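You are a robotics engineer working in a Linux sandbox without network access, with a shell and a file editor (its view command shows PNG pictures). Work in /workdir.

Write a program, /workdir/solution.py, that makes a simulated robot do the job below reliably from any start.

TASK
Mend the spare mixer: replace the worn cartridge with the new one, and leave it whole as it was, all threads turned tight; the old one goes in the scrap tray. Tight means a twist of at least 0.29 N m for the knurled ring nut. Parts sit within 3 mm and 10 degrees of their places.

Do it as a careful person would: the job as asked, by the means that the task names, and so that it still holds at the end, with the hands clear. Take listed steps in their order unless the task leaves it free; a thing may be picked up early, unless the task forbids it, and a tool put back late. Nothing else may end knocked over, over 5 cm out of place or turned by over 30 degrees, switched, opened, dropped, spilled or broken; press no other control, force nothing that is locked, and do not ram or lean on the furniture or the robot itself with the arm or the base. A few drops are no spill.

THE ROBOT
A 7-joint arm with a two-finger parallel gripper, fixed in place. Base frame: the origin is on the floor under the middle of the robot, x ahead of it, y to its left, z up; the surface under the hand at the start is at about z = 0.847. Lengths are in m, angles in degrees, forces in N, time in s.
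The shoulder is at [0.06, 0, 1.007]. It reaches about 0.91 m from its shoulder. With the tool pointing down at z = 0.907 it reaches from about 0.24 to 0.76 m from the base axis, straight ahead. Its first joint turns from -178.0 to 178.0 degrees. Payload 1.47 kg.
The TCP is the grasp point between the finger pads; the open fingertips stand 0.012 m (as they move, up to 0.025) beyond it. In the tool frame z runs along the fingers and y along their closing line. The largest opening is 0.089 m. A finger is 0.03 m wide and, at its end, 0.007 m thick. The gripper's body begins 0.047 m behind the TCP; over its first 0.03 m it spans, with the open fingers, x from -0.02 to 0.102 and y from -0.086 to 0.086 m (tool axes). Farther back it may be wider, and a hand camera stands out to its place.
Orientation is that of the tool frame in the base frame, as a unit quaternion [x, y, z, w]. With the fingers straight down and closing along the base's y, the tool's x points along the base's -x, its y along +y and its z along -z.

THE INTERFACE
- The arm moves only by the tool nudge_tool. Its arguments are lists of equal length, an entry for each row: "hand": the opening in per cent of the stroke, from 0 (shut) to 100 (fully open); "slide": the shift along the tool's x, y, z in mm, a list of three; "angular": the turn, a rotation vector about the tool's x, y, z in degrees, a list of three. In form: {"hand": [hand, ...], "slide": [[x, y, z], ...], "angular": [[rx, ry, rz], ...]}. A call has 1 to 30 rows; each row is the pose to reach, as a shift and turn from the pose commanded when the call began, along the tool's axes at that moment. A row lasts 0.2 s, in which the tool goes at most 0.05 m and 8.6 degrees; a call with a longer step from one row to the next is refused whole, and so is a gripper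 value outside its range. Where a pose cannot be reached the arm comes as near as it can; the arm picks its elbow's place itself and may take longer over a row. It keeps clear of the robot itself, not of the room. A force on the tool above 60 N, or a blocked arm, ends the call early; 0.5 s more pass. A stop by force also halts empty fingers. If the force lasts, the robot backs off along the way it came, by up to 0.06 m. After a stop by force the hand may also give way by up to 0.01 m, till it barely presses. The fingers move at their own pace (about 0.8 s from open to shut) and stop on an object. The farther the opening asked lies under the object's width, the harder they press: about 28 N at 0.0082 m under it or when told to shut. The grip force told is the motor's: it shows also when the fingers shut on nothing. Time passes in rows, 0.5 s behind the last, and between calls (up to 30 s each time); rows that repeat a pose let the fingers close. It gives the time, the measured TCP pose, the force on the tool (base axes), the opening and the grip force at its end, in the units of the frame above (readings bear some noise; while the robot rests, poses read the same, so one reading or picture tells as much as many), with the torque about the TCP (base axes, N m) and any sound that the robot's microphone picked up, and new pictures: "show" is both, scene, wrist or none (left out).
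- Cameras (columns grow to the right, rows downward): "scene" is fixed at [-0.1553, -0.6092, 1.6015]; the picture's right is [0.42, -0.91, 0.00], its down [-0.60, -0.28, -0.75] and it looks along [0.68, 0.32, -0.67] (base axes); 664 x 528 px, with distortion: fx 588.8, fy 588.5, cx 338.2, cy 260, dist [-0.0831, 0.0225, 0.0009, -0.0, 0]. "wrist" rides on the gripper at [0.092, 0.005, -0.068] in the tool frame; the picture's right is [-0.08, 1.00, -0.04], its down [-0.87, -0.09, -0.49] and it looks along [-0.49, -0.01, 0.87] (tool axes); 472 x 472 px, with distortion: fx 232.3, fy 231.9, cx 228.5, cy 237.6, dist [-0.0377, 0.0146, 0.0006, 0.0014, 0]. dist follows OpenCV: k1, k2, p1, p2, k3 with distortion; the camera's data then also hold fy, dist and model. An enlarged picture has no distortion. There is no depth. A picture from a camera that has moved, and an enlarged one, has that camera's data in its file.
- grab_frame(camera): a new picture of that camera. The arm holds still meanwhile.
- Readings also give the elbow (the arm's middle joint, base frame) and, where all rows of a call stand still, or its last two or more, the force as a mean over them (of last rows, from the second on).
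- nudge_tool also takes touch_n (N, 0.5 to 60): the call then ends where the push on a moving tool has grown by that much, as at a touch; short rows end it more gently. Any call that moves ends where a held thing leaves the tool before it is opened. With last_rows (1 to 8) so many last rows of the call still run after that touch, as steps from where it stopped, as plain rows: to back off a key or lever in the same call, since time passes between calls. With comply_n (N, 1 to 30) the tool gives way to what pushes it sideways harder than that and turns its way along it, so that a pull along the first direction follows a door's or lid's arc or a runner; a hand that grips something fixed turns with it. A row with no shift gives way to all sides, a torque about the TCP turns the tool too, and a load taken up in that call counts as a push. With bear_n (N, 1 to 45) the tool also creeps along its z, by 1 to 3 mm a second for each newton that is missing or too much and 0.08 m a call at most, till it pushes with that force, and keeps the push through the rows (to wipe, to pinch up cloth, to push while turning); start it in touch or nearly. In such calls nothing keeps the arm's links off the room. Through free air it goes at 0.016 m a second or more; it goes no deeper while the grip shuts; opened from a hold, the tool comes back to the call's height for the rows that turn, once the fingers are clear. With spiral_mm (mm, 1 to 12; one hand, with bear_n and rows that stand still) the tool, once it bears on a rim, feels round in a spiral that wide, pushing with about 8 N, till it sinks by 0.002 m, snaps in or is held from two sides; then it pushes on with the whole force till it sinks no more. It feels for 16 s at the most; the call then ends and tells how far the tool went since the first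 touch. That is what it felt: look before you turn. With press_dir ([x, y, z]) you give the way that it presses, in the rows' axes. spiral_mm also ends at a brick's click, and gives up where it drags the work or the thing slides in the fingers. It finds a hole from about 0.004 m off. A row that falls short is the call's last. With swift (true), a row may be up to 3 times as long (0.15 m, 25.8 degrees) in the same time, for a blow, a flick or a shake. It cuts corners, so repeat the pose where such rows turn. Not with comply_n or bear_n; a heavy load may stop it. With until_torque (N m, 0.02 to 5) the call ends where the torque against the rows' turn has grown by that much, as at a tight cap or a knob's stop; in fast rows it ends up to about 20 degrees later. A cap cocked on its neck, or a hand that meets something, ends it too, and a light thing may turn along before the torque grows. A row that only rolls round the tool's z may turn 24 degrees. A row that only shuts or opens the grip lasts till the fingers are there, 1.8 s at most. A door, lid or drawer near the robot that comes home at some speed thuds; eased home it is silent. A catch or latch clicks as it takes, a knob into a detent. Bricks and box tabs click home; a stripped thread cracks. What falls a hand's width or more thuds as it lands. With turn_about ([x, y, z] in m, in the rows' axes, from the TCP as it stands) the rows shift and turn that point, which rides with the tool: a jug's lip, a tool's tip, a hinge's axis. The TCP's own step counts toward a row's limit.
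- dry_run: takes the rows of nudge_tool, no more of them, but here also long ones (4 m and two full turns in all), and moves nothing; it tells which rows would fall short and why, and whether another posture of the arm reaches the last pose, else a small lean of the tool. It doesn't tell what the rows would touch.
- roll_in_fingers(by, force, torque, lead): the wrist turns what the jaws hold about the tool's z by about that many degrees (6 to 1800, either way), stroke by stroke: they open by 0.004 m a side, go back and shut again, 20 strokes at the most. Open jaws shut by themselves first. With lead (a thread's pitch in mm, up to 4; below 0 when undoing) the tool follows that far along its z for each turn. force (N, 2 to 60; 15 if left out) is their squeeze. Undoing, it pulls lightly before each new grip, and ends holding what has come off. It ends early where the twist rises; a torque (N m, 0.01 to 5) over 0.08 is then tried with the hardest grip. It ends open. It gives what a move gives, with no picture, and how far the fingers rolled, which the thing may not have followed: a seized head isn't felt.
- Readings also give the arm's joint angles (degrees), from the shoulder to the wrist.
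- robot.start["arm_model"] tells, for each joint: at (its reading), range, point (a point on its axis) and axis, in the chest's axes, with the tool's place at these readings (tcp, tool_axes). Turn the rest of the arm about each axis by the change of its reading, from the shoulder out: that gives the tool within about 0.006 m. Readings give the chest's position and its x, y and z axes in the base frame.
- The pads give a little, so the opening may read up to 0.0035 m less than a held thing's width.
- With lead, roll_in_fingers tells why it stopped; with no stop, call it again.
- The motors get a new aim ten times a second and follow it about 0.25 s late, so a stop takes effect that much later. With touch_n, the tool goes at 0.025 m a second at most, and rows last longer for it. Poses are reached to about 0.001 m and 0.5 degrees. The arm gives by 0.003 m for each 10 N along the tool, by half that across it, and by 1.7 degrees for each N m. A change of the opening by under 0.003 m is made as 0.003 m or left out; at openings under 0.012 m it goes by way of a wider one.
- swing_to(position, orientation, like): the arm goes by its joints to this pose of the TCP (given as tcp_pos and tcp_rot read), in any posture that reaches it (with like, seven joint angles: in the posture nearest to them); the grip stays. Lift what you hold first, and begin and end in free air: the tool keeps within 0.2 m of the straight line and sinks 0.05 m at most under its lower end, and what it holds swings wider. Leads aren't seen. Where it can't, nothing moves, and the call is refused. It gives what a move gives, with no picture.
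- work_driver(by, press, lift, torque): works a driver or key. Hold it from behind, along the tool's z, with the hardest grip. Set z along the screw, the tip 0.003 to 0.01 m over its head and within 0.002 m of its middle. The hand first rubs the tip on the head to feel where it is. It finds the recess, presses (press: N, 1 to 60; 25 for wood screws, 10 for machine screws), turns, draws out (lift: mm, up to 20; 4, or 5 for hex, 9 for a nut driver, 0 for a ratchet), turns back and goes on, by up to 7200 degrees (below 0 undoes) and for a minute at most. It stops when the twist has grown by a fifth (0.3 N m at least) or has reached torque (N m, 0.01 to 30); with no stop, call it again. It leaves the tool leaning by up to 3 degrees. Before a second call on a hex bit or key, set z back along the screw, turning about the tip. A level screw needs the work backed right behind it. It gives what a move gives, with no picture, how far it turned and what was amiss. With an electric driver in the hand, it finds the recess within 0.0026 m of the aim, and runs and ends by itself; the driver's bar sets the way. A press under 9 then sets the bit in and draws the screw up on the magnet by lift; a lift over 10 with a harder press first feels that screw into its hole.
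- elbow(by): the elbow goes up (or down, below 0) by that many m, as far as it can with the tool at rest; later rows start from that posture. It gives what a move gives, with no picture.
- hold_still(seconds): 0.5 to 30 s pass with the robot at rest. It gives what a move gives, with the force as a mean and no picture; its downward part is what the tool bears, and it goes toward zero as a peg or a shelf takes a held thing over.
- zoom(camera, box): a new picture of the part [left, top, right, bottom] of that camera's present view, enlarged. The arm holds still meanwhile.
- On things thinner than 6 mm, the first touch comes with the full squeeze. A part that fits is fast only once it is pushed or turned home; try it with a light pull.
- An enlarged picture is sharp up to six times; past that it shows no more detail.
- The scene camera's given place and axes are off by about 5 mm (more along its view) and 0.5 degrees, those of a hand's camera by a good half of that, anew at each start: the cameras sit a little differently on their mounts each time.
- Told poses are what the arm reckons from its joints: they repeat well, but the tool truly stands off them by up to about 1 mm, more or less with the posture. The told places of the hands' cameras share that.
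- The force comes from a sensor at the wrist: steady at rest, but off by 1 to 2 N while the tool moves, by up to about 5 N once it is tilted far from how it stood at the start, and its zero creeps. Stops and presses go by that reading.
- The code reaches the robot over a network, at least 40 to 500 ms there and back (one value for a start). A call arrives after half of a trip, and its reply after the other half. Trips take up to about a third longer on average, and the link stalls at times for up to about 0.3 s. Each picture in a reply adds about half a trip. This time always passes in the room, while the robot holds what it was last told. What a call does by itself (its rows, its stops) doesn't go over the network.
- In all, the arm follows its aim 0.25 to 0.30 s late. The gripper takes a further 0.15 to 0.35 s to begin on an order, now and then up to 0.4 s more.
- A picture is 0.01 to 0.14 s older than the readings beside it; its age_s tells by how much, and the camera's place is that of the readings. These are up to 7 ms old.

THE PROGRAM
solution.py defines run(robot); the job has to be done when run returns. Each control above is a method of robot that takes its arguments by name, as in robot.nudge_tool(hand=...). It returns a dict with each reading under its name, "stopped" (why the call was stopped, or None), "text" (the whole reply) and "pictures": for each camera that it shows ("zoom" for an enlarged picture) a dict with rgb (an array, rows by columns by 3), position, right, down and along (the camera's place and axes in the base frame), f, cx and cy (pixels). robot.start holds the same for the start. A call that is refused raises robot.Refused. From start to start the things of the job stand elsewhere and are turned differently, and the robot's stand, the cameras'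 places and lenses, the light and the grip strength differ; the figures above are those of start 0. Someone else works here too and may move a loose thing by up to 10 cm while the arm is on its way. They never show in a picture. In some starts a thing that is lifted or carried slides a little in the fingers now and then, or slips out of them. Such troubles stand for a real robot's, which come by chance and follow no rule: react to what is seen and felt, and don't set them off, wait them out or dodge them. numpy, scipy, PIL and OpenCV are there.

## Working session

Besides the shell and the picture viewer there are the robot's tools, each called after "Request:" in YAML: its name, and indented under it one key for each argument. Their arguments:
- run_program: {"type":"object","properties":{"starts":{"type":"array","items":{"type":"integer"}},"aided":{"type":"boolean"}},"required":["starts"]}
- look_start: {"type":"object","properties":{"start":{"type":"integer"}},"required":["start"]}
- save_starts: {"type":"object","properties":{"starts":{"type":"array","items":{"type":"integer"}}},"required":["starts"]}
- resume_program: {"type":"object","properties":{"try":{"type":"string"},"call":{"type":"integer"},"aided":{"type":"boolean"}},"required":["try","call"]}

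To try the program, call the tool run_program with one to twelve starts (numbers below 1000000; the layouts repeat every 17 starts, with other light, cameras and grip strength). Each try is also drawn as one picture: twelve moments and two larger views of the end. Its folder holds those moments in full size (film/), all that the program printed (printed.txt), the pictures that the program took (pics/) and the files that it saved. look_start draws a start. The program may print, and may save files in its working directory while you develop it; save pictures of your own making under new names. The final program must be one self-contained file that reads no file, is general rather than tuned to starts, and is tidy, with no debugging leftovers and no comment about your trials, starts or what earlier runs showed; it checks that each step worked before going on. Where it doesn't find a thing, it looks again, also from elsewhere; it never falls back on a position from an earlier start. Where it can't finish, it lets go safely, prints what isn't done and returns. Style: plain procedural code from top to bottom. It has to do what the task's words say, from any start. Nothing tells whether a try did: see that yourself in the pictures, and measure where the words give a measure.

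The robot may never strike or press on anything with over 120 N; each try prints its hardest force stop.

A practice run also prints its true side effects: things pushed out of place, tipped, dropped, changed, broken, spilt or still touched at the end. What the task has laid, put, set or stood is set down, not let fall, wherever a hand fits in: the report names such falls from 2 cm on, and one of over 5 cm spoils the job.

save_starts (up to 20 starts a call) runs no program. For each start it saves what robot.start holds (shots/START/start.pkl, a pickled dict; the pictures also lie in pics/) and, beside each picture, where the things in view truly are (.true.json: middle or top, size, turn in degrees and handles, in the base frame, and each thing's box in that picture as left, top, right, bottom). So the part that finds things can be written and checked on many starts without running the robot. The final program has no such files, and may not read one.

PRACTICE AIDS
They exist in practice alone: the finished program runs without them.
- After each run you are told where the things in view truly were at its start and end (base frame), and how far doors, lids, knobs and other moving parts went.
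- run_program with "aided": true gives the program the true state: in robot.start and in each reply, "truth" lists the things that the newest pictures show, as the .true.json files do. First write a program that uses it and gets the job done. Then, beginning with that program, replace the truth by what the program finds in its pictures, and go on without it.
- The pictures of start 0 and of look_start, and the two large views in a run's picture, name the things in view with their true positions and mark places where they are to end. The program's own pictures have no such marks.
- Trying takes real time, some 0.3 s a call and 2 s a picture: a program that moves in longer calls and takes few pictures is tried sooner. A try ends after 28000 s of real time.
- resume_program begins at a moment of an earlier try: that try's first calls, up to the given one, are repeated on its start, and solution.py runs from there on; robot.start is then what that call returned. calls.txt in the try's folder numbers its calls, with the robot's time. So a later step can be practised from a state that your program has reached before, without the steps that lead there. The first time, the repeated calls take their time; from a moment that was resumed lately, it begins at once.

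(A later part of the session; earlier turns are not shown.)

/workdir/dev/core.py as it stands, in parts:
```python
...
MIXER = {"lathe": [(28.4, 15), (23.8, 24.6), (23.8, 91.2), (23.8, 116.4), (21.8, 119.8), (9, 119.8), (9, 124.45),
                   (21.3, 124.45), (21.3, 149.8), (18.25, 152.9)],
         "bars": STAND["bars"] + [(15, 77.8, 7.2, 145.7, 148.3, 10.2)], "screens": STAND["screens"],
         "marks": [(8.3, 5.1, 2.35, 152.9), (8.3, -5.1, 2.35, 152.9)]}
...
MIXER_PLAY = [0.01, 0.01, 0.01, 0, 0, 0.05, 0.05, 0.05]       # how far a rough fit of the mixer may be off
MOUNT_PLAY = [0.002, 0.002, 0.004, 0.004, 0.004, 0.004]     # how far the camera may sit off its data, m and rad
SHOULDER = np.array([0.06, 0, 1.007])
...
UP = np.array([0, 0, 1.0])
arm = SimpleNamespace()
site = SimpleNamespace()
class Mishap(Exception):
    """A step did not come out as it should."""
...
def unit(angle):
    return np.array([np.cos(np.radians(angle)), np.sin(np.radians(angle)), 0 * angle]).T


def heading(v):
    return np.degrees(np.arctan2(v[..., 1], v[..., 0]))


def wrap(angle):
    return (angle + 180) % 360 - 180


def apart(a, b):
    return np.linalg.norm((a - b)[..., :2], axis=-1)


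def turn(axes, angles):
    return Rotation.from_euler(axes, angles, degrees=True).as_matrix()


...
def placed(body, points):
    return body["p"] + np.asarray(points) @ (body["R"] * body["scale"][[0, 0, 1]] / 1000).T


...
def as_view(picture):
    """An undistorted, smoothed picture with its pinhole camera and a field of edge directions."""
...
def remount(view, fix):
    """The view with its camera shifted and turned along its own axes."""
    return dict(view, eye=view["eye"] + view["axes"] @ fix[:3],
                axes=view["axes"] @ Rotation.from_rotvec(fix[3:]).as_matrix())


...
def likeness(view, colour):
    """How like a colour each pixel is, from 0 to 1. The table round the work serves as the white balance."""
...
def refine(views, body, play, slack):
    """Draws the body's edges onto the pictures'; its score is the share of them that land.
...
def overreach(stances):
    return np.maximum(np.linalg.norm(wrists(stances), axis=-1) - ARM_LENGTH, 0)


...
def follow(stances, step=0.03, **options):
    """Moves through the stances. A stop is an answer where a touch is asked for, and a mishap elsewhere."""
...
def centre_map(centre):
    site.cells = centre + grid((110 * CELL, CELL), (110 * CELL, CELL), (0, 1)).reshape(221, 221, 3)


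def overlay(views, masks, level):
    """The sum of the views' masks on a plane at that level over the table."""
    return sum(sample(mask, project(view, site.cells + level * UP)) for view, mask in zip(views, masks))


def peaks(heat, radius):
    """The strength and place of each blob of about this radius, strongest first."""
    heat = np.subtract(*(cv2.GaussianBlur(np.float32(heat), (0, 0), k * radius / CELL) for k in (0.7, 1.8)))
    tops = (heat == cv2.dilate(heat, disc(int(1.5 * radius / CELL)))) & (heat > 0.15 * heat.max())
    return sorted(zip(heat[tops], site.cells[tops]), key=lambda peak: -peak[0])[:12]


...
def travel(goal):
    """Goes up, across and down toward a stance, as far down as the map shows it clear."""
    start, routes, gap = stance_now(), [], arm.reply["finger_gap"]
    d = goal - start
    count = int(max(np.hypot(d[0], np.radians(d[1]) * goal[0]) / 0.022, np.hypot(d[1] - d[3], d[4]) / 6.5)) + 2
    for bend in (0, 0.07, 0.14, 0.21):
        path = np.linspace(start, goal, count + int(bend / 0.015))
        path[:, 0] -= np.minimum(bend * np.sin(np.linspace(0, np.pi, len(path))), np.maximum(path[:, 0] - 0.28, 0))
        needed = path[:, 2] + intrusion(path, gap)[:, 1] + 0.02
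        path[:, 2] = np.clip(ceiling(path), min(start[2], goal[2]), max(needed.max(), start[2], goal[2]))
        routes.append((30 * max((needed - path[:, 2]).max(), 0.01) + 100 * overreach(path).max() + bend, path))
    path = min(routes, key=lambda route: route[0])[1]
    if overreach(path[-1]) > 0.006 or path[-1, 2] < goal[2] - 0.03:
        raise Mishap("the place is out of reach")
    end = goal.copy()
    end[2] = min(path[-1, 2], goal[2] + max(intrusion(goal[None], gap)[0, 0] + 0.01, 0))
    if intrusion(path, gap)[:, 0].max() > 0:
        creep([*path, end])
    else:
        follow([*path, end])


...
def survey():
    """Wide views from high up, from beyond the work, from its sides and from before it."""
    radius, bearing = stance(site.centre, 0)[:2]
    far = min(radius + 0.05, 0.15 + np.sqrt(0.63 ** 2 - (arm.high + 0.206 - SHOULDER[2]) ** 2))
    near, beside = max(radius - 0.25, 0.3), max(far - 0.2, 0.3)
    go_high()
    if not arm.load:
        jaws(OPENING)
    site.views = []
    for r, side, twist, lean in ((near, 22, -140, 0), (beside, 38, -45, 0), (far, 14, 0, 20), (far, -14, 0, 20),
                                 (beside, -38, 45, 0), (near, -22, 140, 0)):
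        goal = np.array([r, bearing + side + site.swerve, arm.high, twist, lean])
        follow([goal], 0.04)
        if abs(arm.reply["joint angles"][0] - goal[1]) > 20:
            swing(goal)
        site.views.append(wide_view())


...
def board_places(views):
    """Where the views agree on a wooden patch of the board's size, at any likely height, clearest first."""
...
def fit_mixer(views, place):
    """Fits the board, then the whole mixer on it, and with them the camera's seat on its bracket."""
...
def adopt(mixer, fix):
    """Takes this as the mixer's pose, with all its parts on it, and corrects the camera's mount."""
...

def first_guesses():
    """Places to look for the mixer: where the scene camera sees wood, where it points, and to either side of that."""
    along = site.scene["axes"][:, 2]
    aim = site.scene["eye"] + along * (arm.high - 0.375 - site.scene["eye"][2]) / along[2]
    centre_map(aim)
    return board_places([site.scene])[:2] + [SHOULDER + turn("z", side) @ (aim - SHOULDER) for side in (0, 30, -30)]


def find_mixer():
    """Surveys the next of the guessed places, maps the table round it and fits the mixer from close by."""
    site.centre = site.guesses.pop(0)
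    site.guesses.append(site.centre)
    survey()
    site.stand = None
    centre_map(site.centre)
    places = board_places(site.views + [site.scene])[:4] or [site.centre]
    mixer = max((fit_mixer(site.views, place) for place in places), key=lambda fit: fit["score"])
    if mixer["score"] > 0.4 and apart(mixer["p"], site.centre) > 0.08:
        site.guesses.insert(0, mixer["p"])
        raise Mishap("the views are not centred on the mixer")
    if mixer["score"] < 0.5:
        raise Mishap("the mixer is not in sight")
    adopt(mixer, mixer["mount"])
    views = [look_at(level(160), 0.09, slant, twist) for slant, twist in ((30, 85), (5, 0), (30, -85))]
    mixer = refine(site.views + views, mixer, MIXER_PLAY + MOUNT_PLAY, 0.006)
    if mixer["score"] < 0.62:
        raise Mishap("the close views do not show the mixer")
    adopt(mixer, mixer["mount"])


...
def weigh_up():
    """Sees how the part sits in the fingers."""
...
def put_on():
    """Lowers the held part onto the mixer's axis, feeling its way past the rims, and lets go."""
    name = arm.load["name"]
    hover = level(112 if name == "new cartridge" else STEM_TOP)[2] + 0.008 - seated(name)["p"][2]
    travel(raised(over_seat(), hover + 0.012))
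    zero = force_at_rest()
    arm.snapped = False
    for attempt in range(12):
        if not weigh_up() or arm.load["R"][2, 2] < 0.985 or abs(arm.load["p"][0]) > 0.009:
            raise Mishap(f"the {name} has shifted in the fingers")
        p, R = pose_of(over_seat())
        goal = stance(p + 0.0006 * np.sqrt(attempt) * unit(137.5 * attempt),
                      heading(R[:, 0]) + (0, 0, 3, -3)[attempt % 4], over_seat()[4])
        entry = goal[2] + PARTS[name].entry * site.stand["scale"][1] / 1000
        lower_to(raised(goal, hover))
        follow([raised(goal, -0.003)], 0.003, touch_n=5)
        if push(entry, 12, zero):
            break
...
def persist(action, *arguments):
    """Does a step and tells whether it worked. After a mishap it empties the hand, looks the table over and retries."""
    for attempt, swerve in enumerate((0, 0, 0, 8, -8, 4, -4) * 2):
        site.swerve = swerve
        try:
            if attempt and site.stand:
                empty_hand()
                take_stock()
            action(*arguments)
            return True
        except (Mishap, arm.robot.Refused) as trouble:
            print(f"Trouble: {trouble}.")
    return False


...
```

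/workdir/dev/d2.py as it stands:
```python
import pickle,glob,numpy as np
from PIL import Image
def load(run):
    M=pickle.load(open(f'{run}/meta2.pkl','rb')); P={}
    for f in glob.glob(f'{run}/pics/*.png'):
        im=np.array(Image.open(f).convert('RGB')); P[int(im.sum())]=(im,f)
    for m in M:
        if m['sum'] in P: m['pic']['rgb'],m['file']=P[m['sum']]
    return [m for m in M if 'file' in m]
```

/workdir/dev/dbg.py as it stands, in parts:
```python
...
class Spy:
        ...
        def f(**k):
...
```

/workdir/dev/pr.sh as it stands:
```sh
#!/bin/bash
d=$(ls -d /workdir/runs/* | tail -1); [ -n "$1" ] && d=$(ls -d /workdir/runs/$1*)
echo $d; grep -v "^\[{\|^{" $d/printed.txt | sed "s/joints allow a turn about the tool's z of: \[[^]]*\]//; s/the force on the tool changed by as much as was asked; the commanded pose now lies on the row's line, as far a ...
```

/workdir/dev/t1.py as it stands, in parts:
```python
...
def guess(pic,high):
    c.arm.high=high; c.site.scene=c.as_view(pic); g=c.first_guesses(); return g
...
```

View /workdir/dev/o1.png

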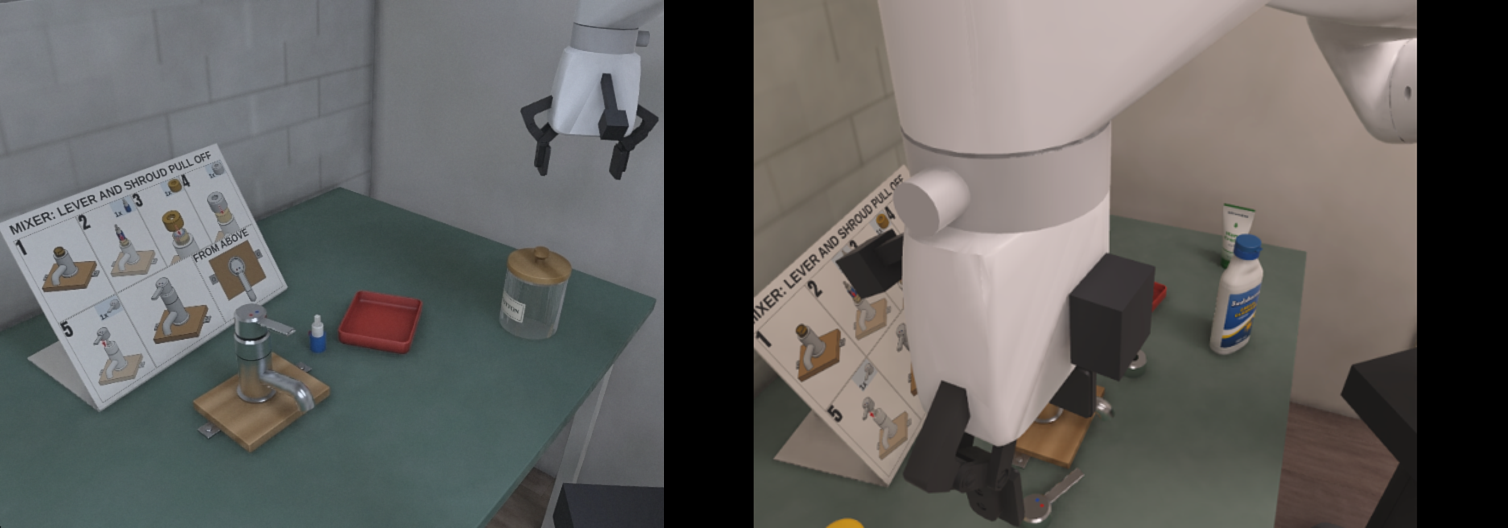

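```bash
cd /workdir && cat > dev/t12.py <<'EOF'
import sys,glob,json,re,numpy as np
sys.path.insert(0,'dev')
from PIL import Image
import core as C
from core import *
np.set_printoptions(precision=2,suppress=True,linewidth=200)
for d in sorted(glob.glob('runs/0[123][1-9]_start*')):
    if int(d[5:8]) not in (15,16,17,21,22,23,33): continue
    t=open(d+'/printed.txt').read(); m=re.findall(r'adopt\(<p\[([^\]]*)\]',t)
    if not m: continue
    true=np.array(m[-1].split(),float)/1000
    pic=json.load(open(d+'/pics/000_scene.json')); pic['rgb']=np.array(Image.open(d+'/pics/000_scene.png').convert('RGB'))
    w=json.load(open(d+'/pics/000_wrist.json')); arm.high=w['position'][2]-0.068
    site.scene=as_view(pic); g=first_guesses(); aim=g[-3]
    pk=peaks(overlay([site.scene],[likeness(site.scene,'wood')],0.015)**2,0.06)[:3]
    print(d[5:],'aim off %.2f'%apart(aim,true),'dz %.2f'%(true[2]-aim[2]),'bear %.0f'%wrap(heading(aim-SHOULDER)-heading(true-SHOULDER)),'guess off',np.array([apart(x,true) for x in g[:-3]]),[(round(float(v),2),round(float(apart(p,aim)),2)) for v,p in pk])
EOF
OMP_NUM_THREADS=1 python3 dev/t12.py | awk '{k=$1; sub(/.*start/,"",k); if(!(k%17 in s) || $0 ~ /\), \(/){s[k%17]=1; print}}' | cut -c1-170; grep -h "left the tool" runs/0{12,13,15,16,17,23,33}*/printed.txt | grep thud | sed 's/.* t[0-9]* p/p/' | cut -c1-50; ls runs/033_start161/map*
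```

```text
015_start24 aim off 0.24 dz 0.05 bear -16 guess off [0.01] [(0.32, 0.23), (0.2, 0.16), (0.1, 0.41)]
015_start31 aim off 0.30 dz 0.04 bear -24 guess off [0.04] [(0.4, 0.32), (0.23, 0.32), (0.11, 0.27)]
015_start32 aim off 0.20 dz -0.05 bear -18 guess off [0.09 0.16] [(0.38, 0.29), (0.2, 0.21), (0.1, 0.5)]
015_start33 aim off 0.26 dz -0.01 bear -21 guess off [0.03] [(0.31, 0.29), (0.19, 0.29), (0.16, 0.55)]
015_start34 aim off 0.06 dz -0.01 bear 5 guess off [0.04] [(0.43, 0.09), (0.28, 0.38), (0.16, 0.37)]
015_start38 aim off 0.24 dz -0.07 bear -23 guess off [0.09 0.17] [(0.44, 0.32), (0.27, 0.23), (0.17, 0.45)]
015_start40 aim off 0.29 dz 0.03 bear -26 guess off [0.01 0.35] [(0.4, 0.29), (0.29, 0.16), (0.18, 0.46)]
015_start41 aim off 0.27 dz 0.02 bear -23 guess off [0.01] [(0.41, 0.28), (0.26, 0.27), (0.25, 0.47)]
015_start45 aim off 0.32 dz -0.04 bear -31 guess off [0.07 0.23] [(0.44, 0.39), (0.25, 0.3), (0.2, 0.51)]
015_start46 aim off 0.16 dz -0.01 bear -16 guess off [0.04] [(0.45, 0.2), (0.25, 0.29), (0.13, 0.49)]
015_start47 aim off 0.37 dz 0.04 bear -22 guess off [0.02] [(0.41, 0.36), (0.19, 0.2), (0.07, 0.43)]
015_start58 aim off 0.33 dz 0.03 bear -27 guess off [0.01] [(0.4, 0.34), (0.23, 0.27), (0.18, 0.55)]
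016_start24 aim off 0.24 dz 0.05 bear -16 guess off [0.01] [(0.31, 0.23), (0.19, 0.16), (0.09, 0.41)]
016_start41 aim off 0.27 dz 0.02 bear -23 guess off [0.01] [(0.41, 0.28), (0.26, 0.27), (0.25, 0.47)]
016_start54 aim off 0.16 dz 0.03 bear 12 guess off [0.02 0.38] [(0.47, 0.17), (0.3, 0.39), (0.19, 0.47)]
016_start60 aim off 0.26 dz -0.02 bear -22 guess off [0.03] [(0.38, 0.28), (0.21, 0.3), (0.15, 0.56)]
016_start75 aim off 0.30 dz -0.02 bear -25 guess off [0.04] [(0.35, 0.33), (0.2, 0.26), (0.1, 0.55)]
016_start92 aim off 0.26 dz 0.06 bear -22 guess off [0.01] [(0.43, 0.25), (0.27, 0.31), (0.23, 0.38)]
017_start24 aim off 0.24 dz 0.05 bear -16 guess off [0.01] [(0.32, 0.23), (0.19, 0.16), (0.09, 0.41)]
017_start41 aim off 0.27 dz 0.02 bear -23 guess off [0.01] [(0.41, 0.28), (0.26, 0.27), (0.25, 0.47)]
017_start75 aim off 0.30 dz -0.02 bear -25 guess off [0.04] [(0.35, 0.33), (0.2, 0.26), (0.1, 0.55)]
021_start102 aim off 0.08 dz -0.03 bear 8 guess off [0.05] [(0.26, 0.12), (0.21, 0.43), (0.12, 0.49)]
021_start104 aim off 0.37 dz -0.03 bear -30 guess off [0.06] [(0.47, 0.43), (0.27, 0.24), (0.22, 0.53)]
021_start108 aim off 0.23 dz 0.04 bear -25 guess off [0.01 0.32] [(0.45, 0.24), (0.26, 0.22), (0.13, 0.49)]
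021_start110 aim off 0.27 dz 0.03 bear -25 guess off [0.02] [(0.37, 0.29), (0.26, 0.26), (0.21, 0.55)]
021_start112 aim off 0.45 dz 0.04 bear -36 guess off [0.01] [(0.47, 0.44), (0.28, 0.57), (0.23, 0.35)]
021_start115 aim off 0.22 dz 0.04 bear 16 guess off [0.02] [(0.46, 0.23), (0.31, 0.4), (0.24, 0.44)]
021_start116 aim off 0.37 dz 0.06 bear -31 guess off [0.04] [(0.47, 0.34), (0.26, 0.38), (0.15, 0.54)]
021_start117 aim off 0.22 dz -0.02 bear -15 guess off [0.05] [(0.42, 0.28), (0.26, 0.12), (0.18, 0.43)]
022_start108 aim off 0.23 dz 0.04 bear -25 guess off [0.01 0.32] [(0.45, 0.24), (0.26, 0.22), (0.13, 0.49)]
022_start118 aim off 0.23 dz -0.04 bear -21 guess off [0.06] [(0.33, 0.27), (0.19, 0.35), (0.13, 0.55)]
022_start119 aim off 0.10 dz -0.02 bear 7 guess off [0.05] [(0.4, 0.15), (0.28, 0.37), (0.17, 0.37)]
022_start120 aim off 0.28 dz 0.02 bear 20 guess off [0.01] [(0.27, 0.37), (0.27, 0.28), (0.23, 0.53)]
022_start121 aim off 0.06 dz -0.06 bear 5 guess off [0.09] [(0.46, 0.14), (0.25, 0.4), (0.14, 0.43)]
022_start122 aim off 0.23 dz 0.06 bear -20 guess off [0.   0.37] [(0.4, 0.23), (0.37, 0.24), (0.25, 0.26)]
022_start123 aim off 0.25 dz 0.03 bear -23 guess off [0.03 0.24] [(0.46, 0.51), (0.37, 0.28), (0.26, 0.29)]
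022_start124 aim off 0.13 dz -0.00 bear 11 guess off [0.04 0.55] [(0.47, 0.17), (0.28, 0.33), (0.08, 0.52)]
023_start137 aim off 0.21 dz 0.01 bear 11 guess off [0.01] [(0.35, 0.22), (0.29, 0.27), (0.22, 0.45)]
023_start138 aim off 0.23 dz 0.03 bear -20 guess off [0.02] [(0.45, 0.25), (0.24, 0.3), (0.21, 0.51)]
023_start139 aim off 0.19 dz 0.04 bear 9 guess off [0.   0.37] [(0.47, 0.19), (0.3, 0.32), (0.21, 0.43)]
023_start144 aim off 0.05 dz 0.04 bear 4 guess off [0.01] [(0.44, 0.25), (0.42, 0.06), (0.28, 0.32)]
023_start145 aim off 0.08 dz 0.02 bear 6 guess off [0.02] [(0.4, 0.09), (0.22, 0.22), (0.11, 0.45)]
023_start146 aim off 0.24 dz 0.00 bear -22 guess off [0.03] [(0.43, 0.27), (0.27, 0.33), (0.16, 0.49)]
023_start147 aim off 0.04 dz 0.00 bear 3 guess off [0.02] [(0.44, 0.06), (0.29, 0.4), (0.19, 0.42)]
023_start148 aim off 0.09 dz -0.06 bear 9 guess off [0.09] [(0.38, 0.57), (0.26, 0.17), (0.19, 0.34)]
023_start149 aim off 0.25 dz -0.05 bear -23 guess off [0.08 0.21] [(0.38, 0.32), (0.27, 0.25), (0.18, 0.5)]
023_start150 aim off 0.40 dz 0.07 bear -30 guess off [0.02] [(0.43, 0.4), (0.23, 0.33), (0.18, 0.56)]
023_start151 aim off 0.24 dz -0.01 bear -20 guess off [0.05] [(0.45, 0.29), (0.23, 0.21), (0.13, 0.47)]
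023_start152 aim off 0.33 dz -0.01 bear -25 guess off [0.21 0.05] [(0.42, 0.35), (0.37, 0.37), (0.18, 0.27)]
033_start153 aim off 0.07 dz -0.02 bear 7 guess off [0.05] [(0.41, 0.11), (0.25, 0.41), (0.14, 0.38)]
033_start154 aim off 0.28 dz 0.03 bear 20 guess off [0.02] [(0.34, 0.29), (0.2, 0.35), (0.15, 0.53)]
033_start155 aim off 0.17 dz -0.03 bear 12 guess off [0.09] [(0.39, 0.26), (0.24, 0.45), (0.14, 0.42)]
033_start156 aim off 0.49 dz 0.04 bear -32 guess off [0.71 0.02] [(0.5, 0.42), (0.43, 0.47), (0.37, 0.56)]
033_start157 aim off 0.08 dz 0.01 bear 8 guess off [0.03] [(0.47, 0.11), (0.31, 0.4), (0.2, 0.44)]
033_start158 aim off 0.29 dz -0.03 bear -27 guess off [0.06 0.21] [(0.46, 0.34), (0.23, 0.26), (0.2, 0.55)]
033_start159 aim off 0.29 dz 0.00 bear -33 guess off [0.02 0.33] [(0.45, 0.31), (0.23, 0.26), (0.2, 0.55)]
033_start160 aim off 0.17 dz 0.05 bear 6 guess off [0.01] [(0.26, 0.16), (0.21, 0.27), (0.12, 0.4)]
033_start161 aim off 0.34 dz -0.04 bear -31 guess off [0.06 0.17] [(0.42, 0.4), (0.22, 0.25), (0.13, 0.48)]
033_start162 aim off 0.31 dz 0.04 bear -23 guess off [0.01] [(0.44, 0.31), (0.36, 0.61), (0.23, 0.25)]
033_start163 aim off 0.30 dz 0.01 bear -23 guess off [0.03] [(0.43, 0.32), (0.3, 0.32), (0.29, 0.56)]
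033_start167 aim off 0.29 dz 0.01 bear -24 guess off [0.03] [(0.39, 0.31), (0.23, 0.3), (0.13, 0.48)]
p[ 582.4  -61.5 1048.8] w-1 l0 F[ 0.5 -0.9 -0.1] g
p[ 517.7 -262.5 1039.1] w-6 l0 F[-0.1 -1.6  0.2] g
p[ 116.3 -390.7  839.4] w90 l0 F[ 0.1 -0.1  0.6] g
p[ 497.6 -180.8 1013.1] w-52 l-0 F[-0.1  1.2  0.3]
p[ 418.4 -132.1  907.7] w30 l-0 F[0.  0.  0.6] g41
p[ 547.2 -120.   836.4] w25 l-0 F[-0.3  0.2 -1. ] 
p[691.9  60.8 951.1] w-40 l0 F[-0.4 -0.3 -0.8] g0.
p[538.4 -47.2 969.3] w9 l14 F[-0.5 -0.3 -1.4] g0.0
runs/033_start161/map1.png
runs/033_start161/map10.png
runs/033_start161/map11.png
runs/033_start161/map12.png
runs/033_start161/map13.png
runs/033_start161/map14.png
runs/033_start161/map15.png
runs/033_start161/map16.png
runs/033_start161/map17.png
runs/033_start161/map2.png
runs/033_start161/map3.png
runs/033_start161/map4.png
runs/033_start161/map5.png
runs/033_start161/map6.png
runs/033_start161/map7.png
runs/033_start161/map8.png
runs/033_start161/map9.png
```

```bash
cd /workdir && python3 - <<'EOF'
from PIL import Image
import numpy as np
ims=[Image.open(f'/workdir/runs/033_start161/map{i}.png').convert('RGB') for i in (5,6)]
c=Image.new('RGB',(442*2+472,472))
for k,im in enumerate(ims):
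    c.paste(im.crop((221,0,442,221)).resize((442,442),0),(442*k,0))
import sys; sys.path.insert(0,'dev')
from d2 import load
M=load('runs/033_start158')
m=[m for m in M if m['tag'].startswith('weigh')][4]
print(m['load']['name'],m['file'])
c.paste(Image.fromarray(m['pic']['rgb']),(884,0)); c.save('dev/o1.png')
EOF
```

```text
new cartridge runs/033_start158/pics/354_zoom.png
```

View /workdir/dev/o1.png

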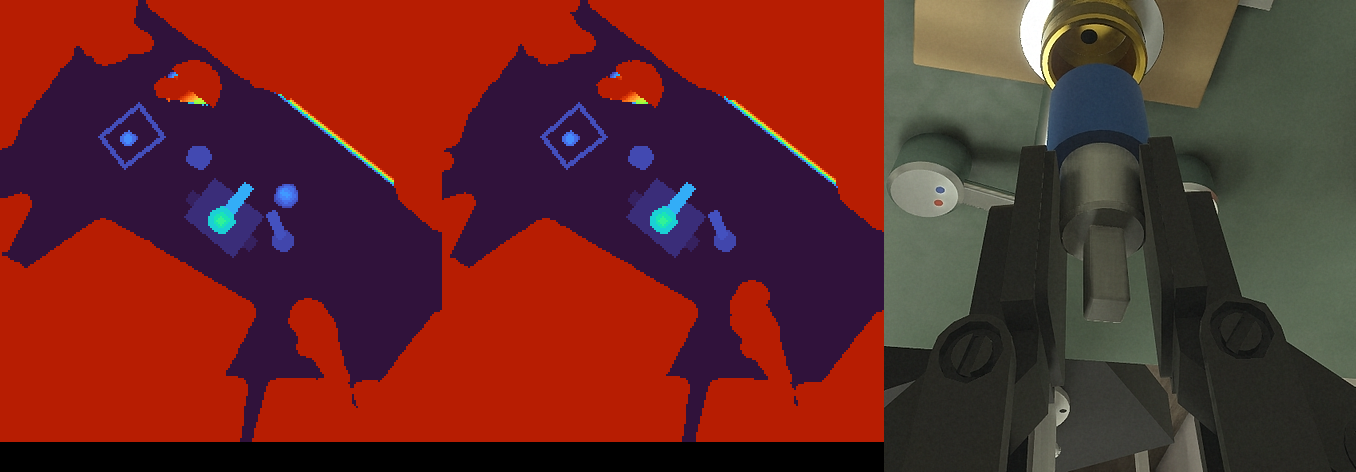

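```bash
cd /workdir && cat > dev/t13.py <<'EOF'
import glob,re,numpy as np
for d in sorted(glob.glob('runs/0[123][1-9]_start*')):
    if int(d[5:8]) not in (15,16,21,22,23,33): continue
    t=open(d+'/printed.txt').read()
    ad=re.findall(r'adopt\(<p\[([^\]]*)\] yaw\S+ tilt\S+ sc([\d.]+)',t)
    g=re.search(r'persist\(take_off, shroud\).*?best_grip\(<p\[([^\]]*)\]',t,re.S)
    w=re.findall(r'weigh_up\(\) = (\w+).*sc([\d.]+)>',t)
    if not g: continue
    a=np.array(ad[-1][0].split(),float); b=np.array(g[1].split(),float); z=a[2]-float(ad[-2][0].split()[2])
    sc=[float(s) if o=='True' else 0 for o,s in w]
    if np.hypot(*(b-a)[:2])>1.4 or min(sc[:8])<0.72 or float(ad[-1][1])<0.77: print(d[5:],'fit',ad[-1][1],'axis',np.round(b-a,1)[:2],'z %.1f'%z,'weigh',sc[:8])
EOF
python3 dev/t13.py
```

```text
015_start24 fit 0.82 axis [0.4 0.4] z 1.4 weigh [0.92, 0.96, 0.91, 0.71, 0.81, 0.97, 0.92, 0.9]
015_start31 fit 0.80 axis [ 0.2 -0.4] z 1.0 weigh [0.91, 0.95, 0.93, 0.81, 0.7, 0.97, 0.95, 0.91]
015_start32 fit 0.82 axis [0.  0.3] z -0.7 weigh [0.68, 0.97, 0.97, 0.78, 0.82, 0.92, 0.89, 0.69]
015_start45 fit 0.85 axis [-0.1 -0.6] z -0.3 weigh [0.86, 0.97, 0.84, 0.76, 0.7, 0.9, 0.91, 0.8]
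015_start46 fit 0.79 axis [-0.3  0. ] z -0.8 weigh [0.75, 0.97, 0.93, 0.81, 0.71, 0.85, 0.97, 0.7]
016_start24 fit 0.83 axis [0.5 0.5] z 1.7 weigh [0.97, 0.96, 0.93, 0, 0, 0, 0, 0]
016_start54 fit 0.82 axis [-0.3 -0.1] z 1.7 weigh [0.9, 0.94, 0.85, 0.79, 0.7, 0.84, 0.94, 0.71]
016_start60 fit 0.88 axis [-0.5 -0.1] z 0.1 weigh [0.71, 0.98, 0.91, 0.7, 0.73, 0.92, 0.96, 0.72]
016_start75 fit 0.86 axis [-0.7  0. ] z 1.2 weigh [0.96, 0.97, 0.96, 0.7, 0.74, 0.96, 0.86, 0.95]
021_start102 fit 0.88 axis [-0.2 -0.6] z 2.0 weigh [0.64, 0.72, 0.97, 0.83, 0.78, 0.76, 0.81, 0.83]
021_start104 fit 0.87 axis [0.  0.3] z 2.3 weigh [0, 0.62, 0.67, 0.97, 0.87, 0.81, 0, 0]
021_start108 fit 0.87 axis [-0.2  0. ] z 0.6 weigh [0.78, 0.98, 0.94, 0.77, 0.52, 0.56, 0.58]
021_start110 fit 0.84 axis [ 0.4 -0.1] z -0.2 weigh [0.6, 0.65, 0.71, 0.98, 0.95, 0.69, 0.75, 0.74]
021_start112 fit 0.82 axis [0.4 0.4] z 1.0 weigh [0.77, 0.97, 0.91, 0.63, 0.79, 0.82, 0, 0.68]
021_start115 fit 0.86 axis [0. 0.] z 1.1 weigh [0.87, 0.93, 0.94, 0.8, 0, 0, 0.75, 0.75]
021_start116 fit 0.76 axis [-0.2 -0.9] z 1.4 weigh [0.69, 0.88]
021_start117 fit 0.83 axis [ 0.6 -0.3] z 0.2 weigh [0.68, 0.95, 0.92, 0.92, 0.59, 0.56, 0.84, 0]
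022_start108 fit 0.88 axis [-0.1  0.1] z 0.3 weigh [0.9, 0.97, 0.91, 0.53, 0.84, 0.6, 0.88, 0.78]
022_start118 fit 0.87 axis [0. 0.] z -0.9 weigh [0, 0.82, 0.94]
022_start119 fit 0.85 axis [-0.3  0. ] z 1.6 weigh [0.71, 0.67, 0.72, 0.77]
022_start121 fit 0.87 axis [-0.1 -0.1] z 1.3 weigh [0.6, 0.67, 0.54, 0.85, 0.97, 0.86, 0.68, 0.75]
022_start122 fit 0.75 axis [-0.2 -0.9] z 4.8 weigh [0.66, 0.81, 0.84, 0.94, 0.9, 0.97]
022_start123 fit 0.87 axis [0.2 0.4] z 1.2 weigh [0.64, 0.84, 0.67, 0.58, 0.72, 0.98, 0.92, 0.85]
022_start124 fit 0.84 axis [0.  0.5] z 0.2 weigh [0.75, 0.75, 0.66, 0.81, 0.96, 0.89, 0.57, 0.52]
023_start137 fit 0.83 axis [-0.4 -0.3] z 1.2 weigh [0.7, 0.97, 0.93, 0.68, 0.66, 0.89, 0.95, 0.63]
023_start138 fit 0.80 axis [ 0.6 -0.1] z 2.3 weigh [0.76, 0.96, 0.92, 0.77, 0.69, 0.92, 0.96, 0.7]
023_start139 fit 0.85 axis [-0.2 -0.5] z 0.1 weigh [0.69, 0.96, 0.93, 0.74, 0.69, 0.94, 0.94, 0.91]
023_start145 fit 0.88 axis [0.2 0.5] z 1.4 weigh [0.71, 0.97, 0.94, 0.78, 0.81, 0.93, 0.97, 0.75]
023_start146 fit 0.79 axis [ 0.1 -0.2] z 1.5 weigh [0.84, 0.95, 0.9, 0.74, 0.71, 0.85, 0.95, 0.73]
023_start147 fit 0.87 axis [-0.3 -0.2] z 0.4 weigh [0.87, 0.97, 0.89, 0.79, 0.75, 0.93, 0.97, 0.56]
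023_start148 fit 0.90 axis [-0.2  0.3] z 1.9 weigh [0.81, 0.96, 0.84, 0.79, 0.68, 0.92, 0.96, 0.83]
023_start150 fit 0.79 axis [-1.1  0.1] z 0.1 weigh [0.83, 0.97, 0.93, 0.7, 0.75, 0.95, 0.97, 0.81]
023_start151 fit 0.82 axis [ 0.  -0.2] z -0.1 weigh [0.68, 0.95, 0.96, 0.78, 0.76, 0.92, 0.93, 0.64]
023_start152 fit 0.86 axis [ 0.4 -0.1] z 2.2 weigh [0.7, 0.92, 0.91, 0.76, 0.74, 0.95, 0.96, 0.81]
033_start154 fit 0.83 axis [-0.8 -0.2] z 0.8 weigh [0.73, 0.96, 0.9, 0.68, 0.77, 0.92, 0.96, 0.72]
033_start155 fit 0.84 axis [-0.1  0.7] z 0.3 weigh [0.73, 0.94, 0.84, 0.83, 0.81, 0.95, 0.94, 0.66]
033_start156 fit 0.78 axis [ 0.7 -0.3] z -0.9 weigh [0.69, 0.96, 0.91, 0.73, 0.71, 0.82, 0.92, 0.67]
033_start157 fit 0.86 axis [0.3 0.1] z 0.5 weigh [0.72, 0.92, 0.86, 0.77, 0.78, 0.93, 0.95, 0.6]
033_start158 fit 0.73 axis [-1.1  2.1] z 5.8 weigh [0, 0.57, 0.67, 0.51, 0, 0, 0, 0]
033_start159 fit 0.89 axis [-0.3 -0.1] z 0.6 weigh [0.88, 0.98, 0.94, 0.76, 0.75, 0.95, 0.93, 0.66]
033_start160 fit 0.75 axis [0.  0.3] z 0.7 weigh [0.86, 0.97, 0.94, 0.71, 0.67, 0.91, 0.95, 0.88]
033_start161 fit 0.86 axis [-0.6  0.7] z 1.6 weigh [0.79, 0.96, 0.94, 0.72, 0.69, 0.75, 0.97, 0.76]
```

```bash
cd /workdir && cat > dev/t14.py <<'EOF'
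import sys,glob,re,pickle,numpy as np
sys.path.insert(0,'dev')
from d2 import load
from core import *
out=[]
for d in sorted(glob.glob('runs/0[23][1-9]_start*')):
    if int(d[5:8]) not in (21,22,23,33): continue
    t=open(d+'/printed.txt').read()
    g=re.search(r'persist\(take_off, shroud\).*?best_grip\(<p\[([^\]]*)\]',t,re.S)
    if not g: continue
    top=float(re.search(r'feel_top\(lever\) = (\S+)',t)[1])+0.0005
    M=load(d); i=[k for k,m in enumerate(M) if 'zoom' in m['file']][0]
    out.append(dict(run=d[5:],axis=np.array(g[1].split(),float)/1000,top=top,wide=[m['pic'] for m in M[i-6:i]],close=[m['pic'] for m in M[i:i+3]],mount=M[i]['mount'],stand=M[i]['stand'],
        weigh=[dict(pic=m['pic'],pose=m['pose'],load=m['load'],mount=m['mount']) for m in M if m['tag'].startswith('weigh')][:9]))
pickle.dump(out,open('dev/calib.pkl','wb')); print(len(out))
EOF
OMP_NUM_THREADS=1 python3 dev/t14.py
cat > dev/t15.py <<'EOF'
import sys,pickle,numpy as np
sys.path.insert(0,'dev')
from core import *
from multiprocessing import Pool
np.set_printoptions(precision=1,suppress=True,linewidth=200)
def one(c):
    raw=[as_view(p) for p in c['wide']+c['close']]
    mount=c['mount'].copy(); m=dict(c['stand'],shape=MIXER); s=c['run']; E=[]
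    for k in range(4):
        m=refine([remount(v,mount) for v in raw],m,MIXER_PLAY+MOUNT_PLAY,0.006); mount=mount+m['mount']
        e=np.r_[(m['p']-c['axis'])[:2],placed(m,152.9*UP)[2]-c['top']]*1000; E.append([*e,m['score']*100])
        s+=f" | {m['score']:.2f} {e}"
    return s+f" {mount*1000}",E
R=Pool(2).map(one,pickle.load(open('dev/calib.pkl','rb')))
for s,E in R:
    if E[0][3]<80 or abs(E[3][2])>2.2: print(s)
E=np.array([e for _,e in R]); print(E.mean(0),E.std(0),abs(E).max(0),sep='\n')
EOF
OMP_NUM_THREADS=1 python3 dev/t15.py
```

```text
39
021_start116 | 0.76 [ 0.2  0.9 -1.3] | 0.76 [ 0.2  0.9 -1.2] | 0.76 [ 0.2  0.9 -1.1] | 0.76 [ 0.2  0.9 -1.1] [ 0.1  0.8 -1.   6.4  1.4 -2.5]
022_start122 | 0.75 [ 0.2  0.9 -4.7] | 0.79 [-0.   0.4 -2.6] | 0.79 [-0.   0.3 -2.3] | 0.79 [-0.   0.3 -2.2] [ 2.8  0.4  4.5 -6.   2.1 -2.6]
023_start138 | 0.80 [-0.6  0.1 -2.3] | 0.80 [-0.6  0.1 -2.1] | 0.80 [-0.6  0.1 -2.1] | 0.80 [-0.6  0.1 -2.1] [-0.7  0.3  2.3 -3.2  2.1 -2.4]
023_start146 | 0.79 [-0.1  0.2 -1.5] | 0.79 [-0.1  0.2 -1.4] | 0.79 [-0.1  0.2 -1.4] | 0.79 [-0.1  0.2 -1.4] [-2.3 -0.   4.5  3.3  1.1  2. ]
023_start150 | 0.79 [ 1.1 -0.1 -0.1] | 0.79 [ 1.1 -0.1 -0.1] | 0.79 [ 1.1 -0.1 -0.1] | 0.79 [ 1.1 -0.1 -0.1] [-4.8  0.   1.3 -4.   8.9  1.2]
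023_start152 | 0.86 [-0.4  0.1 -2.2] | 0.86 [-0.3  0.  -2.6] | 0.86 [-0.3  0.  -2.7] | 0.86 [-0.3  0.  -2.8] [-2.3 -3.9  7.2 -4.5  6.   2.2]
033_start156 | 0.78 [-0.7  0.3  0.9] | 0.78 [-0.7  0.2  1.1] | 0.78 [-0.7  0.2  1.1] | 0.78 [-0.7  0.2  1.1] [-2.2 -0.5  2.7  2.3  4.9  1.3]
033_start158 | 0.73 [ 1.1 -2.1 -5.8] | 0.83 [ 0.7 -0.2 -2.9] | 0.87 [-0.   0.1 -0.5] | 0.87 [-0.   0.1 -0.2] [ 4.  -0.4  2.5 -1.   3.   2.2]
033_start160 | 0.75 [-0.  -0.3 -0.7] | 0.75 [-0.  -0.3 -0.1] | 0.75 [-0.  -0.3  0.1] | 0.75 [-0.  -0.3  0.1] [-2.5  1.4 -5.   1.1  3.  -0.7]
[[ 0.1  0.  -1.  83.8]
 [ 0.   0.1 -0.8 84.1]
 [ 0.   0.1 -0.7 84.2]
 [ 0.   0.1 -0.7 84.2]]
[[0.4 0.5 1.3 4.2]
 [0.4 0.4 1.  3.7]
 [0.4 0.4 0.9 3.7]
 [0.4 0.4 0.9 3.7]]
[[ 1.1  2.1  5.8 89.9]
 [ 1.1  0.9  2.9 89.8]
 [ 1.1  0.9  2.7 89.9]
 [ 1.1  0.9  2.8 89.8]]
```

```bash
cd /workdir && cat > dev/t12.py <<'EOF'
import sys,glob,json,re,numpy as np,time
sys.path.insert(0,'dev')
from PIL import Image
from core import *
from multiprocessing import Pool
np.set_printoptions(precision=2,suppress=True,linewidth=200)
def one(d):
    t=open(d+'/printed.txt').read(); m=re.findall(r'adopt\(<p\[([^\]]*)\]',t)
    true=np.array(m[-1].split(),float)/1000
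    pic=json.load(open(d+'/pics/000_scene.json')); pic['rgb']=np.array(Image.open(d+'/pics/000_scene.png').convert('RGB'))
    w=json.load(open(d+'/pics/000_wrist.json')); arm.high=w['position'][2]-0.068
    site.scene=as_view(pic)
    along = site.scene["axes"][:, 2]
    aim = site.scene["eye"] + along * (arm.high - 0.375 - site.scene["eye"][2]) / along[2]
    aim[:2]=(SHOULDER+0.55*unit(heading(aim-SHOULDER)))[:2]
    centre_map(aim)
    P=board_places([site.scene])[:3]; F=[fit_mixer([site.scene],p) for p in P]
    return d[5:],round(float(apart(aim,true)),2),[(round(float(apart(p,true)),2),round(float(f['score']),2),round(float(apart(f['p'],true)),2)) for p,f in zip(P,F)]
R=Pool(2).map(one,[d for d in sorted(glob.glob('runs/0[123][1-9]_start*')) if int(d[5:8]) in (15,16,21,22,23,33)])
for r in R:
    if len(r[2])!=1 or r[2][0][1]<0.6: print(*r)
print(len(R),np.percentile([max(r[2],key=lambda x:x[1]) for r in R],[0,10,50,90,100],axis=0))
EOF
time OMP_NUM_THREADS=1 python3 dev/t12.py
```

```text
015_start32 0.21 [(0.09, 0.76, 0.05), (0.16, 0.58, 0.11)]
015_start33 0.23 [(0.03, 0.56, 0.01)]
015_start38 0.22 [(0.09, 0.6, 0.05), (0.17, 0.43, 0.18)]
015_start40 0.24 [(0.01, 0.6, 0.02), (0.34, 0.49, 0.33), (0.24, 0.56, 0.29)]
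015_start45 0.3 [(0.07, 0.61, 0.03), (0.23, 0.51, 0.25)]
016_start54 0.17 [(0.02, 0.73, 0.01), (0.38, 0.41, 0.32)]
021_start108 0.23 [(0.01, 0.73, 0.03), (0.32, 0.47, 0.31), (0.24, 0.45, 0.3)]
021_start116 0.3 [(0.04, 0.58, 0.05)]
022_start108 0.23 [(0.01, 0.8, 0.03), (0.32, 0.47, 0.31), (0.24, 0.45, 0.3)]
022_start122 0.24 [(0.01, 0.55, 0.03), (0.37, 0.21, 0.34)]
022_start123 0.22 [(0.03, 0.66, 0.05), (0.24, 0.47, 0.26)]
022_start124 0.12 [(0.03, 0.68, 0.06), (0.55, 0.3, 0.6), (0.67, 0.23, 0.73)]
023_start139 0.15 [(0.01, 0.78, 0.03), (0.37, 0.42, 0.31)]
023_start146 0.22 [(0.03, 0.53, 0.0)]
023_start149 0.22 [(0.07, 0.91, 0.07), (0.2, 0.36, 0.19)]
023_start152 0.26 [(0.21, 0.21, 0.22), (0.05, 0.62, 0.01)]
033_start156 0.35 [(0.71, 0.24, 0.74), (0.02, 0.58, 0.03)]
033_start157 0.08 [(0.03, 0.6, 0.04), (0.25, 0.49, 0.25)]
033_start158 0.27 [(0.06, 0.67, 0.04), (0.21, 0.43, 0.22)]
033_start159 0.3 [(0.02, 0.92, 0.06), (0.33, 0.42, 0.3), (0.23, 0.44, 0.25)]
033_start161 0.3 [(0.06, 0.69, 0.03), (0.17, 0.5, 0.17)]
033_start163 0.23 [(0.03, 0.56, 0.01)]
033_start167 0.23 [(0.02, 0.47, 0.02)]
58 [[0.   0.47 0.  ]
 [0.01 0.58 0.01]
 [0.02 0.69 0.03]
 [0.07 0.91 0.06]
 [0.09 0.93 0.1 ]]
real	1m13.221s
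user	2m2.897s
sys	0m6.451s
```

```bash
cd /workdir && python3 - <<'EOF'
s=open('dev/core.py').read()
def rep(a,b):
    global s
    assert s.count(a)==1,(s.count(a),a)
    s=s.replace(a,b)
old=s[s.index('def first_guesses('):s.index('def find_mixer(')]
rep(old,'''def first_guesses():
    """Places to look for the mixer.

    First those where the scene camera sees wood, the one most like a mixer ahead; then where it points, and beside that.
    """
    along = site.scene["axes"][:, 2]
    aim = site.scene["eye"] + along * (arm.high - 0.375 - site.scene["eye"][2]) / along[2]
    aim[:2] = (SHOULDER + 0.55 * unit(heading(aim - SHOULDER)))[:2]
    centre_map(aim)
    seen = []
    for rank, place in enumerate(board_places([site.scene])[:3]):
        mixer = fit_mixer([site.scene], place)
        seen.append((mixer["score"] - 0.1 * rank, (place + mixer["p"]) / 2))
    return ([place for _, place in sorted(seen, key=lambda guess: -guess[0])[:2]]
            + [SHOULDER + turn("z", side) @ (aim - SHOULDER) for side in (0, 30, -30)])


''')
rep('''    mixer = refine(site.views + views, mixer, MIXER_PLAY + MOUNT_PLAY, 0.006)
    if mixer["score"] < 0.62:
        raise Mishap("the close views do not show the mixer")
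    adopt(mixer, mixer["mount"])
''','''    fix = np.zeros(6)
    for _ in range(5):
        mixer = refine([remount(view, fix) for view in site.views + views], mixer, MIXER_PLAY + MOUNT_PLAY, 0.006)
        fix += mixer["mount"]
    if mixer["score"] < 0.62:
        raise Mishap("the close views do not show the mixer")
    adopt(mixer, fix)
''')
rep('''    """Wide views from high up, from beyond the work, from its sides and from before it."""''',
    '''    """Wide views from high up, from beyond the work, from its sides and from before it. A touch ends a leg early."""''')
rep('''        follow([goal], 0.04)
        if abs(arm.reply["joint angles"][0] - goal[1]) > 20:
''','''        if not follow([goal], touch_n=8) and abs(arm.reply["joint angles"][0] - goal[1]) > 20:
''')
rep('''    """Goes up, across and down toward a stance, as far down as the map shows it clear."""''',
    '''    """Goes up, across and down toward a stance, as far down as the map shows it clear. A load is kept low."""''')
rep('''        routes.append((30 * max((needed - path[:, 2]).max(), 0.01) + 100 * overreach(path).max() + bend, path))
''','''        cost = 30 * max((needed - path[:, 2]).max(), 0.01) + 100 * overreach(path).max() + bend
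        routes.append((cost + (1.2 * path[:, 2].max() if arm.load else 0), path))
''')
rep('''    """Lowers the held part onto the mixer's axis, feeling its way past the rims, and lets go."""''',
    '''    """Lowers the held part onto the mixer's axis, feeling its way past the rims, and lets go.

    A part that cannot be made out in the fingers is taken up afresh, twice, before touch alone is trusted.
    """''')
rep('''        if not weigh_up() or arm.load["R"][2, 2] < 0.985 or abs(arm.load["p"][0]) > 0.009:
''','''        if not weigh_up() and site.retries < 2:
            raise Mishap(f"the {name} cannot be made out in the fingers")
        if arm.load["R"][2, 2] < 0.985 or abs(arm.load["p"][0]) > 0.009:
''')
rep('''        site.swerve = swerve
''','''        site.retries, site.swerve = attempt, swerve
''')
open('dev/core.py','w').write(s)
EOF
awk 'length>120{print FILENAME": "FNR": "length}' dev/core.py; bash dev/pr.sh 033_start156 170 | grep -B3 -A5 "lever is not where" | grep -v swing; bash dev/pr.sh 033_start158 170 | grep -A14 "persist(take_off, lever" | grep -v "step" | head -9
```

```text
dev/core.py: 763: 121
The shroud is home, -0.1 mm off the former height.
>persist(refit, lever)
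 inspect(lever, [0.121, 0.6426, 0.736]) = None t1067 p[122.4 645.1 831.2] w-6 l0 F[ 0.   0.  -0.2] g69.4 j-15 
Trouble: the lever is not where it was looked for.
 survey() = None t1100 p[ 361.6  312.7 1054. ] w140 l0 F[ 0.1  0.  -0.3] g88.3 j-6 
 likely_places(lever) = [[0.1558, 0.7274, 0.7219],[0.1308, 0.7924, 0.7219],[0.4658, 0.5474, 0.7219],[0.5758, 0.4524, 0.7219]] t1100 p[ 361.6  312.7 1054. ] w140 l0 F[ 0.1
 inspect(lever, [0.1558, 0.7274, 0.7219]) = <p[150.1 727.5 721.3] yaw108.1 tilt0.0 sc0.88> t1119 p[120.5 693.9 909.1] w-140 l0 F[ 0.1 -0.2 -0.2] g69.4 j-16 
>persist(take_off, lever)
 feel_top(lever) = 0.9670 t127 p[ 544.7 -326.1 1027. ] w3 l0 F[ 0.   0.1 -0.4] g0.0 j-22 
  best_grip(<p[ 545.3 -326.9  936.6] yaw143.7 tilt0.0 sc0.73>) = ([0.5851, -33.965, 0.9631, -12.6381, 0.0],0.0458,[0.0, 0.0, 1.0]) t127 p[ 544.7 -326.1 1027. ] w3 l0 F[ 0
   ! heard: pop t146 p[ 546.1 -327.3  975.2] w-12 l0 F[ 0.2  1.  -2.6] g45.5 j-23
  pull(0.9708, [-0.14, 0.22, 0.01]) = True t146 p[ 546.1 -327.3  975.2] w-12 l0 F[ 0.2  1.  -2.6] g45.5 j-23 
 grasp(lever) = True t148 p[ 546.5 -326.2 1017.5] w-13 l-0 F[-0.1  0.4 -1. ] g45.5 j-22 
  weigh_up() = False t154 p[ 461.7 -170.7  863.7] w-90 l-0 F[-0.3  0.2 -0.9] g45.5 j-38 <p[ -0.   -0.  -26.7] yaw164.9 tilt0.2 sc0.73>
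  ! stopped in row 6: TOUCH t158 p[ 460.1 -172.9  829.2] w-90 l-0 F[-0.3  0.4  1.1] g45.5 j-36
 set_down([0.4603, -0.1719, 0.802], 66.7596) = None t163 p[ 460.3 -171.5  917.7] w-90 l-0 F[-0.2  0.2  0.1] g65.1 j-36 
```

```bash
cd /workdir && python3 - <<'EOF'
s=open('dev/core.py').read()
s=s.replace("First those where the scene camera sees wood, the one most like a mixer ahead; then where it points, and beside that.","First where the scene camera sees wood, by likeness to a mixer; then where it points, and to either side of that.")
open('dev/core.py','w').write(s)
EOF
awk 'length>120{print FILENAME": "FNR": "length}' dev/core.py; cp dev/core.py dev/core_v6.py; cat dev/core.py dev/dbg.py > solution.py
```

```text
(no output)
```

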